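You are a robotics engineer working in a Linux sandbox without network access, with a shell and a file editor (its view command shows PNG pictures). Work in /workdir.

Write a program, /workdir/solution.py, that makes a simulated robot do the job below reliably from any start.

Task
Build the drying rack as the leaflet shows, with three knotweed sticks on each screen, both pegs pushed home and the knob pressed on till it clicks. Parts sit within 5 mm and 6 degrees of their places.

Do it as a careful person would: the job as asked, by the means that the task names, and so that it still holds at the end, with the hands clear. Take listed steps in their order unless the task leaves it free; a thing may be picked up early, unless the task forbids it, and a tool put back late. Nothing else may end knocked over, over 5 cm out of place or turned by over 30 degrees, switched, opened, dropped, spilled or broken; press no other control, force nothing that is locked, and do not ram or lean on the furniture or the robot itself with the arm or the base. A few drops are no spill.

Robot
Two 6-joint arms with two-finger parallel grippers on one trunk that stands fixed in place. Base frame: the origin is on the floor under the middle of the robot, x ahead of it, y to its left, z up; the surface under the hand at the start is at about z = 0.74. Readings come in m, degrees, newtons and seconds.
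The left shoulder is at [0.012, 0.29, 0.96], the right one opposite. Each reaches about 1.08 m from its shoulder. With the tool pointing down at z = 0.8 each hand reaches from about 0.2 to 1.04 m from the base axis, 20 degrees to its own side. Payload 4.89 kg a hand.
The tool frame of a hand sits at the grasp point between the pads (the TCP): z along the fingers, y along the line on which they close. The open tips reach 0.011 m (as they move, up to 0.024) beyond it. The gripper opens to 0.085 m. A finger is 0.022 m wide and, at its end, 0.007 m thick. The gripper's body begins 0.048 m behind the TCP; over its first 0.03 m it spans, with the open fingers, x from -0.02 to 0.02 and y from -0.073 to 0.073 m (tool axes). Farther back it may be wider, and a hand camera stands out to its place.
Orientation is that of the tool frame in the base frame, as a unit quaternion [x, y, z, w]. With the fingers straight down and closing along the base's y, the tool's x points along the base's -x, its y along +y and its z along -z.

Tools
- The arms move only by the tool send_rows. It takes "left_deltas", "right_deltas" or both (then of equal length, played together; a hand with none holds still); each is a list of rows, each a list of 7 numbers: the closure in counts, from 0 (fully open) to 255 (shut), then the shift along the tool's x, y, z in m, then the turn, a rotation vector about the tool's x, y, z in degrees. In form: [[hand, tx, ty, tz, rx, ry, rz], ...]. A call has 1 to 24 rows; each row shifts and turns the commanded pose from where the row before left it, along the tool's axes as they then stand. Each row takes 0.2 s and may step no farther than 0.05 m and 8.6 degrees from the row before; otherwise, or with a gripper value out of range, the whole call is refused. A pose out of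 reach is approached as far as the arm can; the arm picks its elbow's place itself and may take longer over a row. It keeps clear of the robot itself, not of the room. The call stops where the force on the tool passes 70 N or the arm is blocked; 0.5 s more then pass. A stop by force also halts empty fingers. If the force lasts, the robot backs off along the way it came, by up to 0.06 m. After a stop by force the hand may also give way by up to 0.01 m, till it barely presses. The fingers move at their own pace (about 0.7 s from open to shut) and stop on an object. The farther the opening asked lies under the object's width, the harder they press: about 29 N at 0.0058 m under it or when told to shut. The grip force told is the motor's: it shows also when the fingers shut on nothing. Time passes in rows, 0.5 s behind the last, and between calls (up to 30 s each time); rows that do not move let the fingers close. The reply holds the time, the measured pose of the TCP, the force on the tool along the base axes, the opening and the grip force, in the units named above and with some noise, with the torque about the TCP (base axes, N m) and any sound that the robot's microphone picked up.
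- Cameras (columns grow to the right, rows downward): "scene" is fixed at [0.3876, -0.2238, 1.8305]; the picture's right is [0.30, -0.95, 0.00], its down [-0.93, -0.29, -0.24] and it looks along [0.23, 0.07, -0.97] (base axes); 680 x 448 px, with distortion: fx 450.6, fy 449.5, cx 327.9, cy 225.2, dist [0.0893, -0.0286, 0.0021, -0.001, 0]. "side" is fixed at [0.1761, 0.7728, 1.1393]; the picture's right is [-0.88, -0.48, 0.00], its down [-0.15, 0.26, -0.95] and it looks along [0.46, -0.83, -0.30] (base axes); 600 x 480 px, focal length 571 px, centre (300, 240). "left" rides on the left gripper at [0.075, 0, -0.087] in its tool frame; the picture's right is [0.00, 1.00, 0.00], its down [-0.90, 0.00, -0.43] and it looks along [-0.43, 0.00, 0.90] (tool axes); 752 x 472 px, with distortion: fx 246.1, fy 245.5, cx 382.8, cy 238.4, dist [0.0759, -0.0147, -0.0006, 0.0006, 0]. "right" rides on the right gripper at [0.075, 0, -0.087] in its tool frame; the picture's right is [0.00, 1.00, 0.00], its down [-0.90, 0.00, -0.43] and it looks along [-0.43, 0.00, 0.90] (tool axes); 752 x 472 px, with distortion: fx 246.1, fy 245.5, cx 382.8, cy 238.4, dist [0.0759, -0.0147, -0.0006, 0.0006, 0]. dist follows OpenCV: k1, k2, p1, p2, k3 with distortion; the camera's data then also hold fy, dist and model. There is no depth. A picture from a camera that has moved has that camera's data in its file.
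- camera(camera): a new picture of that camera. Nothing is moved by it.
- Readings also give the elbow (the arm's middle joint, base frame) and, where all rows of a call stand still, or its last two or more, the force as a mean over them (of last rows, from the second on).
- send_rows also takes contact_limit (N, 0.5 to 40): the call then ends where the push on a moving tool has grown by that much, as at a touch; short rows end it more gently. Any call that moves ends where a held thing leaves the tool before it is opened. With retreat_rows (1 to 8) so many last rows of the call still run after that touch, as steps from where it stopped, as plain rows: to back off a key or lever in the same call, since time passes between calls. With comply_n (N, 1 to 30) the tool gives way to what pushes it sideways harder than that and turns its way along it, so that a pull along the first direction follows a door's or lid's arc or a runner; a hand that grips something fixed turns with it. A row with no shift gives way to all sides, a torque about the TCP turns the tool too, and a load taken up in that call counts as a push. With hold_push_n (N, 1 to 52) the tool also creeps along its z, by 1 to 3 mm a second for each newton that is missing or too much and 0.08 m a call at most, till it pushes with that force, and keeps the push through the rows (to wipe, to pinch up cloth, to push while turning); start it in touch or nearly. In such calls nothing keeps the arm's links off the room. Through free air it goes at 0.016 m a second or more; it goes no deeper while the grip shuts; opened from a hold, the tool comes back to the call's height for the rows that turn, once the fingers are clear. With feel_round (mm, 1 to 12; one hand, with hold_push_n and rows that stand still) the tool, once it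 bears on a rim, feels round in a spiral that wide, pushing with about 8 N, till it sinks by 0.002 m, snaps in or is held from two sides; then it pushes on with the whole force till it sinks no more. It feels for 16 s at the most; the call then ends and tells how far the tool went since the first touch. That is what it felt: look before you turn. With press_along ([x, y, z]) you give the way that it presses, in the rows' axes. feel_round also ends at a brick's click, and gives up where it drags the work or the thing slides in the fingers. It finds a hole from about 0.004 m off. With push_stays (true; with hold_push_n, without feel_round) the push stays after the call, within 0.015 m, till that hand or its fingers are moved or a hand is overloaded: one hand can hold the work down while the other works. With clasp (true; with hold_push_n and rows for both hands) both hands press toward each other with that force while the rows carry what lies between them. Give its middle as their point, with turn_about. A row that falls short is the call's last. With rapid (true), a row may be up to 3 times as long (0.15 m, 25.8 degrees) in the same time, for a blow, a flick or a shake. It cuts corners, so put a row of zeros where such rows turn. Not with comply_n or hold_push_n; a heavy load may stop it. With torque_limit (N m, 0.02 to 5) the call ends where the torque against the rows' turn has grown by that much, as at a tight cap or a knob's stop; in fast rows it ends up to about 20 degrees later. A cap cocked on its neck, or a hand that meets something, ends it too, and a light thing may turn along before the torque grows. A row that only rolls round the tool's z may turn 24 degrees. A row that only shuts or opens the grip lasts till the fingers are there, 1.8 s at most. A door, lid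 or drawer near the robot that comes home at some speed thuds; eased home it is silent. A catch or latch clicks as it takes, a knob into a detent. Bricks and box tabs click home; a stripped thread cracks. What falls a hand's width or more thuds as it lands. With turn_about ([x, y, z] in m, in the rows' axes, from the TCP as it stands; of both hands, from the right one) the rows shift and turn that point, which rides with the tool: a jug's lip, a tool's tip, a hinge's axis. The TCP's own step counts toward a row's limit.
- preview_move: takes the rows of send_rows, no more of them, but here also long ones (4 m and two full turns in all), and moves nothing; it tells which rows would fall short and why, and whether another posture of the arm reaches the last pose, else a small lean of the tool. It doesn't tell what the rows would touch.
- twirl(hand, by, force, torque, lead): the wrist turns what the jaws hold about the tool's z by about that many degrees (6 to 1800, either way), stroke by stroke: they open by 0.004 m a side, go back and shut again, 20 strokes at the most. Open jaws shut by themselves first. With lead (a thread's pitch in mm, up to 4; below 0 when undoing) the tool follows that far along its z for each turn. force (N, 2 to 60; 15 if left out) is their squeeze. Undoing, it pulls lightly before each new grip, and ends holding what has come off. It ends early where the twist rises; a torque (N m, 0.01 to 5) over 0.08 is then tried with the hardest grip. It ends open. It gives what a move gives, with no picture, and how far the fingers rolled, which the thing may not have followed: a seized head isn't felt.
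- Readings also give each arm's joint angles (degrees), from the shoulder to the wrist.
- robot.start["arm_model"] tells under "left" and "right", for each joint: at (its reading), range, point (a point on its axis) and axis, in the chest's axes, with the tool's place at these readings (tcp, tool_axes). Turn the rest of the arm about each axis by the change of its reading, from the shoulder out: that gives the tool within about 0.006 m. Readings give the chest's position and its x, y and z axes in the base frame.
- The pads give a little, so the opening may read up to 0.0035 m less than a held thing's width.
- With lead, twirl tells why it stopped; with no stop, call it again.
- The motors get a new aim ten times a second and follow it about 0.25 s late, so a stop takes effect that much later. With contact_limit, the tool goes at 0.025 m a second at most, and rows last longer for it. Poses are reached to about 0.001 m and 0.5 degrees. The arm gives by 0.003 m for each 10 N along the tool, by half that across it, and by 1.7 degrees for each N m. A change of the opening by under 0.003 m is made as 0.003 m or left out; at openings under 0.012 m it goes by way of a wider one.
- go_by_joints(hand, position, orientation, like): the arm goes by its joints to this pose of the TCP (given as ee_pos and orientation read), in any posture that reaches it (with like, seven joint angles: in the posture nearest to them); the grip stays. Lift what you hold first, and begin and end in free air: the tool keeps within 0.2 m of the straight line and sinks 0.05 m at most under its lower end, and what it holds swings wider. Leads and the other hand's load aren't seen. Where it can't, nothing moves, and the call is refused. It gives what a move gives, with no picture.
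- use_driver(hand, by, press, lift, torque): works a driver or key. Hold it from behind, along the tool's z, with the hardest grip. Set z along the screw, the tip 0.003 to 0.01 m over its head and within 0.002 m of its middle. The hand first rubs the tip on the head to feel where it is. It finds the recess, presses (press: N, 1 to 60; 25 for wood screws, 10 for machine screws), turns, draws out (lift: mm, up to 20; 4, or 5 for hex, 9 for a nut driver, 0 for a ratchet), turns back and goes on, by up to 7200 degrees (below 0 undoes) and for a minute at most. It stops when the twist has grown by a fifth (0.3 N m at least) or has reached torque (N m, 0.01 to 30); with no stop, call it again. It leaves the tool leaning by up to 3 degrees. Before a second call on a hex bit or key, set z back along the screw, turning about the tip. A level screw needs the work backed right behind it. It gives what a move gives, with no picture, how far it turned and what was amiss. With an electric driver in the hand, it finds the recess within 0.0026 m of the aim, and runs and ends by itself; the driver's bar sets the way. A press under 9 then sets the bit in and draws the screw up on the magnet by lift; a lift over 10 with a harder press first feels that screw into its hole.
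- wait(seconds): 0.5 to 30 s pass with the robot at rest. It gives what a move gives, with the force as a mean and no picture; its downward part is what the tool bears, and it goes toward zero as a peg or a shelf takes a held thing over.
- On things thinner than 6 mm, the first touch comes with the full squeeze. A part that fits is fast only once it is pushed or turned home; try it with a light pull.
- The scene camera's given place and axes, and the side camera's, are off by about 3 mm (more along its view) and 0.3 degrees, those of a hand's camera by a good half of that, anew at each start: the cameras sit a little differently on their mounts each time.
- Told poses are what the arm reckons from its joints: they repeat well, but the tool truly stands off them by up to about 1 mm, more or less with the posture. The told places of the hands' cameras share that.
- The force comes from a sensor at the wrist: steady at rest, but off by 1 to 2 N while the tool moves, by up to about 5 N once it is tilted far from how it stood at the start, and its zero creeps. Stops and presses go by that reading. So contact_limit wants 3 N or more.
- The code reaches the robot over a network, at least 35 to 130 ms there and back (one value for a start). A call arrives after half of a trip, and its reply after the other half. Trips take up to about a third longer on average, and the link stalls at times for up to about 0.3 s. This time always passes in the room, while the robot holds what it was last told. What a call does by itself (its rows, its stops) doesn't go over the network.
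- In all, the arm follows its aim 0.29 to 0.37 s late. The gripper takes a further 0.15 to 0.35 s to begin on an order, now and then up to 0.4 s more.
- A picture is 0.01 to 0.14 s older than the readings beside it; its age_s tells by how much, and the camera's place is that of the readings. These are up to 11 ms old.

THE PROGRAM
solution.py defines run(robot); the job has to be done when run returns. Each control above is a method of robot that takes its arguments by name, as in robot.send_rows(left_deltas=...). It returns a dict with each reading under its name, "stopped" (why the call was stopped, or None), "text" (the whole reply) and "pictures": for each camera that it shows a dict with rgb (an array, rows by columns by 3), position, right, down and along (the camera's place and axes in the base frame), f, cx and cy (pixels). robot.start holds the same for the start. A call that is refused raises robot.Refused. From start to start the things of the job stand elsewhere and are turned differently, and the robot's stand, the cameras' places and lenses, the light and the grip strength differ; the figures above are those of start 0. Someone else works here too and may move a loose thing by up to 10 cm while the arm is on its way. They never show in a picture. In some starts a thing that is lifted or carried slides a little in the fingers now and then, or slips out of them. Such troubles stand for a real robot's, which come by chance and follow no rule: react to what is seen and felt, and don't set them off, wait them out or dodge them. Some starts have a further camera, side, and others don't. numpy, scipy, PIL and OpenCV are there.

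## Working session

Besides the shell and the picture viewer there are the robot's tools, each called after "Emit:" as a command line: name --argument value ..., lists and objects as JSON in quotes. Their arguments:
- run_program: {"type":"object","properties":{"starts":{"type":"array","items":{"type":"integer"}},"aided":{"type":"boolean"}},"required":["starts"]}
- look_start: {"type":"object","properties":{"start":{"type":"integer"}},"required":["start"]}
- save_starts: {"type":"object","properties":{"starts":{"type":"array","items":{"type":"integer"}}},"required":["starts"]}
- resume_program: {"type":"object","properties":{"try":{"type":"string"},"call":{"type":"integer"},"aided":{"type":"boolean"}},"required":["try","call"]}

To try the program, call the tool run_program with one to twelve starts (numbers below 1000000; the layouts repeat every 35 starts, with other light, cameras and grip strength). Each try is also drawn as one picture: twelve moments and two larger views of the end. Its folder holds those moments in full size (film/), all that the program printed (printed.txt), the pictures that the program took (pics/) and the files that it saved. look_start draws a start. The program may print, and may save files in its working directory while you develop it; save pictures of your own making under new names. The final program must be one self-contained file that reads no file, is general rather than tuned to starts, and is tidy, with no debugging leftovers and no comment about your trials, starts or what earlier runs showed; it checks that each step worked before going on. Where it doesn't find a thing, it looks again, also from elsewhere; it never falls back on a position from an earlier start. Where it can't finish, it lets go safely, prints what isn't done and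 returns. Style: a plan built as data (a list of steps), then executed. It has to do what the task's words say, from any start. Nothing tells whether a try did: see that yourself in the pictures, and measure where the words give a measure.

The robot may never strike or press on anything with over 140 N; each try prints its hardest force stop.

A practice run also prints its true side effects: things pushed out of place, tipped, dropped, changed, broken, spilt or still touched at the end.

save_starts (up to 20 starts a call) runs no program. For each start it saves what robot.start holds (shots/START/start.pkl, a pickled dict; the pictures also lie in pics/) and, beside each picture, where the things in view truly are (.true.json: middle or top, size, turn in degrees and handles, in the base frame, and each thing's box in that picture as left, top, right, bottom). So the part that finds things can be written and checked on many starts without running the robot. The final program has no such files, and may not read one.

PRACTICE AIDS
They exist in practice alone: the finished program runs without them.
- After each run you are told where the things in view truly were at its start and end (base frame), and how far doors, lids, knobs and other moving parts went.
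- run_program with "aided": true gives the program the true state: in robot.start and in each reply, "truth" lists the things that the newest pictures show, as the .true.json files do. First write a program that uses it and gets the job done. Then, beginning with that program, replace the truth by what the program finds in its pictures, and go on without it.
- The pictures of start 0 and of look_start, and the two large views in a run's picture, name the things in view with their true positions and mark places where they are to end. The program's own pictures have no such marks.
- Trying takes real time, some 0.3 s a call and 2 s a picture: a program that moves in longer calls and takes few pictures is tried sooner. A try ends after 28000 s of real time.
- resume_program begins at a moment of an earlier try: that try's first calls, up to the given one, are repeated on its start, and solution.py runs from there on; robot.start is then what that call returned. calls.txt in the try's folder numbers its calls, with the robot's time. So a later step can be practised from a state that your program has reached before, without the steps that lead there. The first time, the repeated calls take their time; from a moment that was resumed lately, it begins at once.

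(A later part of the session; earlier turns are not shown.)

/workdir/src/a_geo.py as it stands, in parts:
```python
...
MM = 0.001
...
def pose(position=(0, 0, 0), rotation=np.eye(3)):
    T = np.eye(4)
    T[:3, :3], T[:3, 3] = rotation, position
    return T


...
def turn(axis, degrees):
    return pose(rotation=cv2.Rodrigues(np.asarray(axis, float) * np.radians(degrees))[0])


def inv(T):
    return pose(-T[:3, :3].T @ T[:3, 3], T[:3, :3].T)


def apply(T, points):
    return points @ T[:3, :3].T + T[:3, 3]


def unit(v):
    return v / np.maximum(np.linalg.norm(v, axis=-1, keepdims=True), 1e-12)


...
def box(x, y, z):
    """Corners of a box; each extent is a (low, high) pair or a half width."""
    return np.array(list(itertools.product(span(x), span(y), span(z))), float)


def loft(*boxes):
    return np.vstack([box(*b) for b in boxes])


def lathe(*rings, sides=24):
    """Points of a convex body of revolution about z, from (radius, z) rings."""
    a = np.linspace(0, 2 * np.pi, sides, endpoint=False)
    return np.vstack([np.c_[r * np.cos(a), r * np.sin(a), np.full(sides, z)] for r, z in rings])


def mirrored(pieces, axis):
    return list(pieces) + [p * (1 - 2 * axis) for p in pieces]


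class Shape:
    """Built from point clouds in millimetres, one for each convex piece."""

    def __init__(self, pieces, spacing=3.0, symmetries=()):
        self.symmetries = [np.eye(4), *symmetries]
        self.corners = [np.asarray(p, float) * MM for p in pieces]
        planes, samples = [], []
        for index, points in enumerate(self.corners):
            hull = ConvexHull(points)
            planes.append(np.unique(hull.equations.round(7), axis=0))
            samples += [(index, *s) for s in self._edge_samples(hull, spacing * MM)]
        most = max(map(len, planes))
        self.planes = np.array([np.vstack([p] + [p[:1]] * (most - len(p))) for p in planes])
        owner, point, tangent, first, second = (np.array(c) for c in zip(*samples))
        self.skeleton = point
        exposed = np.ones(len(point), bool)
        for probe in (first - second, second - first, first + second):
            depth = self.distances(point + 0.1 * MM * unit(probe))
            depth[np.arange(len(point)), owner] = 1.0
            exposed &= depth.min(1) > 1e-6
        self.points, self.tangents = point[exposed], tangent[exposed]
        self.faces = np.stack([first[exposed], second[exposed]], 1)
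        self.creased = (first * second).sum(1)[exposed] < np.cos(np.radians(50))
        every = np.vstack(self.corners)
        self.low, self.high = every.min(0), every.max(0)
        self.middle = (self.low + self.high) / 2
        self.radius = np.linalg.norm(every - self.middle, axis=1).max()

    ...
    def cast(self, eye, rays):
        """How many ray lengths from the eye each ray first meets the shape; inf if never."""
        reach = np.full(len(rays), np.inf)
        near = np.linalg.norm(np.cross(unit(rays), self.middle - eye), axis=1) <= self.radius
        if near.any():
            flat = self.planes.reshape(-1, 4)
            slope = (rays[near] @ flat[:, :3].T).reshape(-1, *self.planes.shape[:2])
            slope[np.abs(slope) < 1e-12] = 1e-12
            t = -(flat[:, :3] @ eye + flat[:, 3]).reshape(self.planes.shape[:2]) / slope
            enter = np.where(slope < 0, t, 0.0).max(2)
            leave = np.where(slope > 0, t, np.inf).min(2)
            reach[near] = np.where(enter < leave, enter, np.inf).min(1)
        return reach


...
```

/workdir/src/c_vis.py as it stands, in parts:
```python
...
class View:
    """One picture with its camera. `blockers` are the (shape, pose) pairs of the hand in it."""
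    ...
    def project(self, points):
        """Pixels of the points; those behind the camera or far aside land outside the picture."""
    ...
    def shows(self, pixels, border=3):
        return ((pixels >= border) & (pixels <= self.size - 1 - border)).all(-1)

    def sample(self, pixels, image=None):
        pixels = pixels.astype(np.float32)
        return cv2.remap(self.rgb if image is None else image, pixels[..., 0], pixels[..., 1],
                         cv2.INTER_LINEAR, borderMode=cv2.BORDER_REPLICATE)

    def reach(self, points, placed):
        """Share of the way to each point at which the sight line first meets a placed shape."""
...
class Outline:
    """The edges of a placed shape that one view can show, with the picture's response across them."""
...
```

View /workdir/work/m.png

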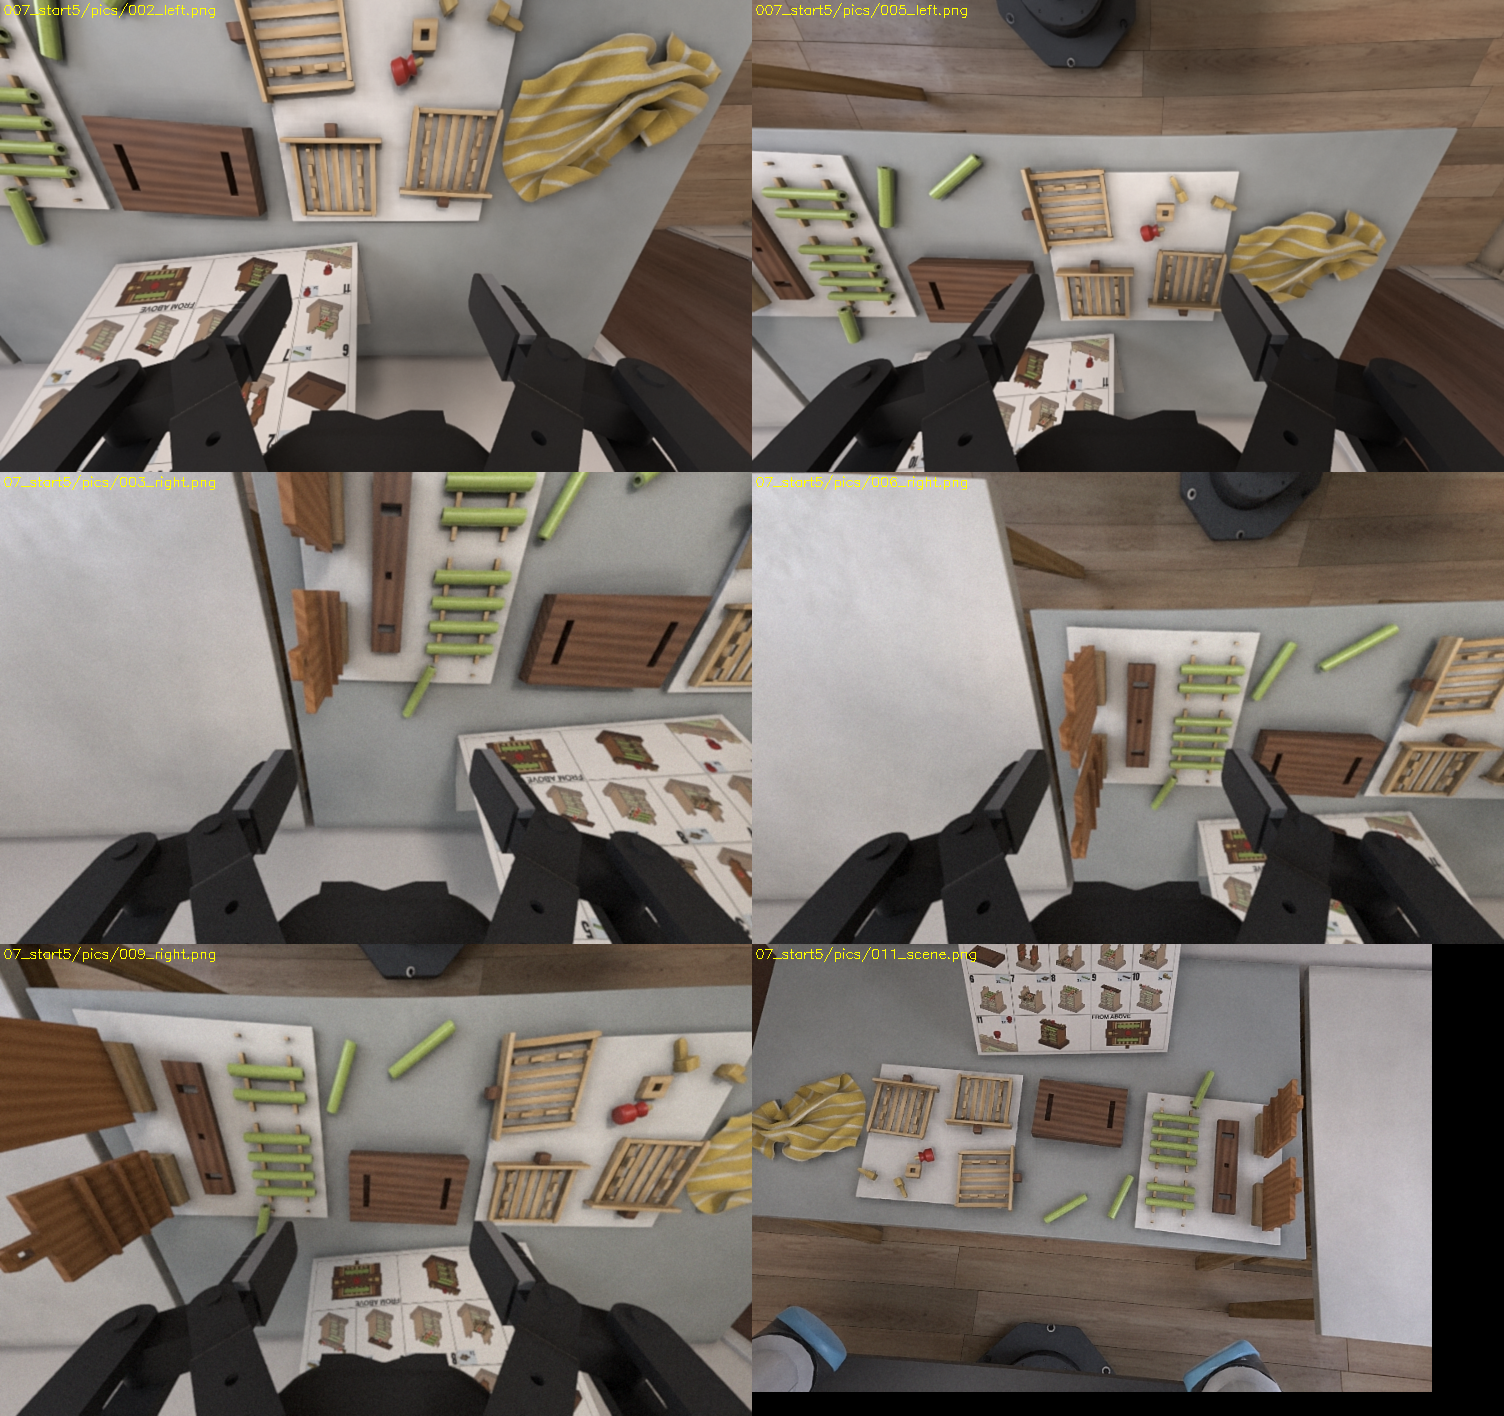

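```bash
cd /workdir; cat > src/b_shapes.py <<'EOF'


# ---------------------------------------------------------------------------
# The parts and the hand, in millimetres
# ---------------------------------------------------------------------------

TABLE_Z = 0.740
MAT_Z = 0.749
SLOT_X = 66.4
SIDE_HEIGHT = 141.5
RUNNER_TOPS = (15.1, 57.3, 99.5)
NOTCH_PITCH = 34.0


def plate(length, width, z, holes):
    """A plate with square-cornered holes along x, each (centre, half length, half width)."""
    pieces, x = [], -length
    for centre, half, across in holes:
        pieces += [box((x, centre - half), width, z), *mirrored([box((centre - half, centre + half), (across, width), z)], Y)]
        x = centre + half
    return pieces + [box((x, length), width, z)]


def side_pieces():
    """Origin between the lower shoulders, runners towards +x."""
    pieces = [box(5, 55, (0, SIDE_HEIGHT)), loft((5, 30, (-20.5, 0)), (3, 28, (-24.5, -24.5))),
              box(5, 12, (SIDE_HEIGHT, 153.1)), *mirrored([box(5, (4.7, 12), (153.1, 163))], Y),
              loft((5, 12, (163, 168)), (2.6, 9.5, (172.5, 172.5)))]
    return pieces + [loft(((5, 13), 55, (z - 7, z - 2.4)), ((5, 13), 50.3, (z, z))) for z in RUNNER_TOPS]


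def screen_pieces():
    """Origin under the middle notch, pull towards -y."""
    half = [loft(((52, 60), (-55.6, 46), (0, 12)), ((54, 58), (55, 55), (2, 10))),
            *(box((x - 4.9, x + 4.9), (-55.6, 47), (0.5, 4)) for x in (18, 36)),
            *mirrored([box((33.2, 38.8), y, (4, 11.8)) for y in ((8.9, 25.1), (42.9, 46.5))], Y)]
    return [box(69, (-61.1, -55.6), (0, 22)), box(7.5, (-78.7, -61.1), (3.4, 20.7)),
            box(4.9, (-55.6, 47), (0.5, 4)), box(52, (47, 53), (0, 9.2)), *mirrored(half, X)]


HALF_TURN = turn(Z, 180)
BASE = Shape(plate(95, 62, (-32, 0), [(-SLOT_X, 5.7, 30.7), (SLOT_X, 5.7, 30.7)]), 4)
SIDE = Shape(side_pieces())
SCREEN = Shape(screen_pieces())
STICK = Shape([lathe((8, -49), (8, 49))[:, [2, 0, 1]]])
RAIL = Shape(plate(100, 22, (0, 12), [(-SLOT_X, 5.8, 13), (0, 4.4, 4.4), (SLOT_X, 5.8, 13)]), 2)
PEG = Shape([box((-15.2, 0), 6.5, (-3.9, 13.6)), loft(((0, 20.3), 3.9, 3.9), ((26.2, 26.2), 2.5, 2.5))], 1.2)
KNOB = Shape([lathe((2.9, -10.1), (4, -8.1), (4, 0)), lathe((10.9, 0), (10.9, 2), (8, 8.2)),
              lathe((8, 8.2), (13.8, 14), (13.8, 25), (11.7, 27.4))], 1.5)
KNOB_HOLDER = Shape(plate(15, 15, (0, 12), [(0, 4.6, 4.6)]), 2)
SIDE_HOLDER = Shape([box(15, 45, (-25, -0.5))], 5)
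LEAFLET = Shape([apply(turn(Y, 30), box((0, 2), 210, (0, 300)))], 8)

CAMERA_MOUNT = pose((0.075, 0, -0.087), np.array([[0, 1, 0], [-0.9031, 0, -0.4294], [-0.4294, 0, 0.9031]]).T)
FULL_OPENING = 85.2


def tip_depth(opening):
    """How far the fingertips reach beyond the TCP; the pads swing on a link."""
    return np.sqrt(57.5 ** 2 - (opening / 2 - 5.6) ** 2) - 33.0


def pad_pieces(opening):
    inner, tip = opening / 2, tip_depth(opening)
    return mirrored([loft((11, (inner, inner + 6.5), (tip - 37.5, tip - 1.5)), (9.5, (inner, inner + 6.5), (tip, tip)))], Y)


@lru_cache(maxsize=None)
def hand_shape(opening):
    inner, tip = opening / 2, tip_depth(opening)
    swing = 0.8 * (1 - opening / FULL_OPENING)
    knuckle = np.array([30.6 + 31.7 * np.cos(swing - 0.12), -83.5 + 31.7 * np.sin(swing - 0.12)])
    pivot, heel = np.array([inner + 7.5, tip - 44.5]), np.array([inner + 25.5, tip - 51])

    def link(half_width, *joints):
        return loft(*((half_width, (y - 6, y + 6), (z - 6, z + 6)) for y, z in joints))

    finger = [box(11, (inner + 6.5, inner + 12.5), (tip - 40, tip - 6)),
              link(20, pivot, (13.2, -77.5)), link(14, pivot, heel, knuckle, (30.6, -83.5))]
    camera = np.array([(x, y, z) for x, z in ((60, -92), (85, -82), (94, -103), (74, -112)) for y in (-16, 16)])
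    body = [loft((20, 30, (-62, -62)), (31, 43, (-100, -78))), lathe((38, -100), (38, -145), sides=12),
            box((-54, -30), 16, (-118, -82)), loft(((30, 38), 16, (-128, -112)), ((66, 74), 16, (-112, -102)))]
    return Shape([*pad_pieces(opening), *mirrored(finger, Y), *body, camera], 4)
EOF
cat > work/dev.py <<'EOF'
import sys,json,glob,time,pickle,os
for _f in sorted(glob.glob('/workdir/src/*.py')): exec(compile(open(_f).read(),_f,'exec'))
np.set_printoptions(precision=3,suppress=True,linewidth=170)
def load(f,opening=85):
    f=f.replace('.png','').replace('.json','')
    d=json.load(open(f+'.json')); d['rgb']=cv2.imread(f+'.png')[:,:,::-1]; v=View(d); v.name=f
    if 'left' in f or 'right' in f: v.blockers=[(hand_shape(opening),v.T@inv(CAMERA_MOUNT))]
    return v
def truth(s):
    T={}
    for c in ['scene','left','right','side']:
        try: d=json.load(open(f'/workdir/shots/{s}/pics/000_{c}.true.json'))
        except: continue
        for t in d['things']: T[(t['name'],tuple(t['centre']))]=t
    return list(T.values())
def img(v): return np.clip(255*(v.rgb/255)**0.8,0,255).astype(np.uint8)[:,:,::-1].copy()
def draw(shape,T,views,others=(),tile=400,tinted=True,pad=15,text=''):
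    ims=[]
    for v in views:
        o=Outline(shape,T,v,others,3,tinted)
        if not len(o.local): continue
        lo=o.pixels.min(0)-pad; hi=o.pixels.max(0)+pad; s=tile/(hi-lo).max()
        A=np.array([[s,0,-lo[0]*s],[0,s,-lo[1]*s]])
        im=cv2.warpAffine(img(v),A,(tile,tile),flags=cv2.INTER_CUBIC)
        for p,b in zip((o.pixels-lo)*s,o.bare): cv2.circle(im,(int(p[0]*8),int(p[1]*8)),7,(255,0,0) if b else (0,255,255),-1,cv2.LINE_AA,3)
        cv2.putText(im,text,(3,14),0,0.45,(0,0,255),1)
        ims.append(im)
    return ims
def tiles(ims,cols,out='/workdir/work/m.png'):
    ims=ims+[0*ims[0]]*(-len(ims)%cols)
    cv2.imwrite(out,np.vstack([np.hstack(ims[i:i+cols]) for i in range(0,len(ims),cols)]))
def survey(s): return [load(f) for f in sorted(glob.glob(f'/workdir/runs/007_start{s}/pics/*.png')) if 'scene' not in f and 'side' not in f and '000_' not in f]
EOF
sed -i 's/def __init__(self, pieces, spacing=3.0, symmetries=()):/def __init__(self, pieces, spacing=3.0):/; /self.symmetries = /d' src/a_geo.py
cat > work/col.py <<'EOF'
from dev import *
C={}
for s in range(12):
    V=survey(s); D={}
    for t in truth(s):
        T=pose(t['centre'])@turn(Z,t['yaw']); n=t['name'].split()[-1]
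        loc={'base':box(40,40,(16,16)),'side':box((0,0),30,(-30,30)),'rail':box((30,45),10,(6,6)),'stick':box(25,2,(7,7)),'screen':box(18,25,(-7,-7))}[n]*MM
        for v in V:
            P=apply(T,loc); px=v.project(P); ok=v.shows(px)&(v.reach(P,v.blockers)>1)
            if ok.any(): D.setdefault(n,[]).append(v.sample(px[ok][None])[0])
    for n,l in D.items():
        c=np.vstack(l); f=np.c_[np.log(c[:,0]/c[:,1]),np.log(c[:,1]/(c[:,2]+1)),c.max(1)]
        C.setdefault(n,[]).append(np.median(f,0))
        C.setdefault(n+'*',[]).append(f)
for n,l in C.items():
    a=np.vstack(l); print(n,np.percentile(a,[0,50,100] if '*' not in n else [10,50,90],axis=0).T.round(2).tolist())
v=survey(5)[4]
for n,p in dict(knob=(630,167),peg=(682,112),holder=(665,140),cloth=(720,245),floor=(560,20),mat=(600,205),table=(430,160),leaflet=(470,320),cleat=(240,110),sideholder=(135,140)).items():
    c=v.rgb[p[1]-1:p[1]+2,p[0]-1:p[0]+2].mean((0,1)); print(n,np.log(c[0]/c[1]).round(2),np.log(c[1]/c[2]).round(2),c.max().round())
im=img(v); yy,xx=np.mgrid[0:472:2,0:752:2]
sh,T=v.blockers[0]
for p in v.project(apply(T,sh.points)): cv2.circle(im,(int(p[0]),int(p[1])),1,(0,255,255),-1)
cv2.imwrite('m.png',im)
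EOF
cd work; python col.py
```

```text
knob 0.67 0.05 187.0
peg 0.15 0.45 151.0
holder 0.18 0.3 181.0
cloth 0.13 0.42 160.0
floor 0.17 0.2 74.0
mat 0.01 0.0 208.0
table -0.02 -0.02 168.0
leaflet 0.02 0.0 204.0
cleat 0.09 0.15 198.0
sideholder 0.22 0.32 106.0
```

View /workdir/work/m.png

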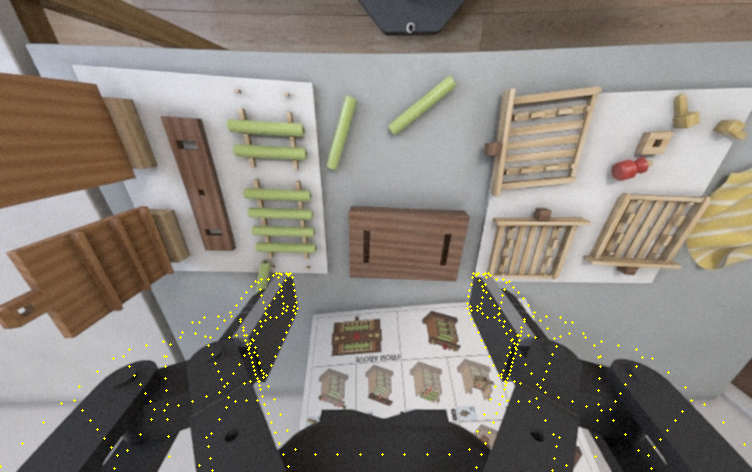

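```bash
cd /workdir; sed -i 's/reach\[near\] = np.where(enter < leave, enter, np.inf).min(1)/reach[near] = np.where((0 < enter) \& (enter < leave), enter, np.inf).min(1)/' src/a_geo.py; cd work; python col.py
```

```text
base [[0.27, 0.3, 0.31], [0.18, 0.2, 0.23], [95.44, 103.08, 113.47]]
base* [[0.24, 0.3, 0.33], [0.11, 0.2, 0.24], [90.34, 104.57, 126.32]]
side [[0.37, 0.38, 0.43], [0.37, 0.39, 0.49], [70.4, 88.14, 124.11]]
side* [[0.33, 0.39, 0.46], [0.31, 0.41, 0.52], [62.93, 90.48, 130.07]]
rail [[0.27, 0.3, 0.34], [0.16, 0.2, 0.24], [68.99, 92.54, 112.22]]
rail* [[0.26, 0.3, 0.36], [0.13, 0.2, 0.26], [74.35, 91.95, 112.3]]
stick [[-0.12, -0.1, -0.08], [0.41, 0.49, 0.52], [136.6, 162.24, 188.63]]
stick* [[-0.13, -0.1, -0.06], [0.29, 0.49, 0.56], [120.46, 162.06, 201.12]]
screen [[0.13, 0.15, 0.16], [0.17, 0.22, 0.25], [154.21, 164.86, 181.71]]
screen* [[0.11, 0.15, 0.19], [0.15, 0.22, 0.28], [130.14, 166.18, 202.3]]
knob 0.67 0.05 187.0
peg 0.15 0.45 151.0
holder 0.18 0.3 181.0
cloth 0.13 0.42 160.0
floor 0.17 0.2 74.0
mat 0.01 0.0 208.0
table -0.02 -0.02 168.0
leaflet 0.02 0.0 204.0
cleat 0.09 0.15 198.0
sideholder 0.22 0.32 106.0
```

```bash
cd /workdir/work; cat > o1.py <<'EOF'
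from dev import *
G=0.002
xs=np.arange(1.05,0.2,-G); ys=np.arange(0.6,-0.72,-G)
ims=[]
for s in (1,3,6,8,10,11):
    V=survey(s); P=np.stack([*np.meshgrid(xs,ys,indexing='ij'),np.full((len(xs),len(ys)),0.749)],-1)
    acc=0;W=0
    for v in V:
        px=v.project(P); c=v.sample(px)
        sub=P[::4,::4]; ok=(v.reach(sub.reshape(-1,3),v.blockers)>1).reshape(sub.shape[:2])
        ok=cv2.erode(cv2.resize(ok.astype(np.uint8),P.shape[1::-1],interpolation=cv2.INTER_NEAREST),np.ones((9,9)))*v.shows(px)
        w=ok*(unit(v.eye-P)[...,2])**12+1e-9
        acc=acc+c*w[...,None]*ok[...,None]; W=W+w
    im=np.clip(acc/W[...,None],0,255).astype(np.uint8)[:,:,::-1].copy()
    for x in np.arange(0.3,1.05,0.1): cv2.putText(im,'%.1f'%x,(0,int((1.05-x)/G)+4),0,0.4,(0,0,255))
    for y in np.arange(-0.7,0.6,0.1): cv2.putText(im,'|%.1f'%y,(int((0.6-y)/G)-2,415),0,0.4,(0,0,255))
    ims.append(im)
tiles(ims,2)
EOF
python o1.py
```

```text
(no output)
```

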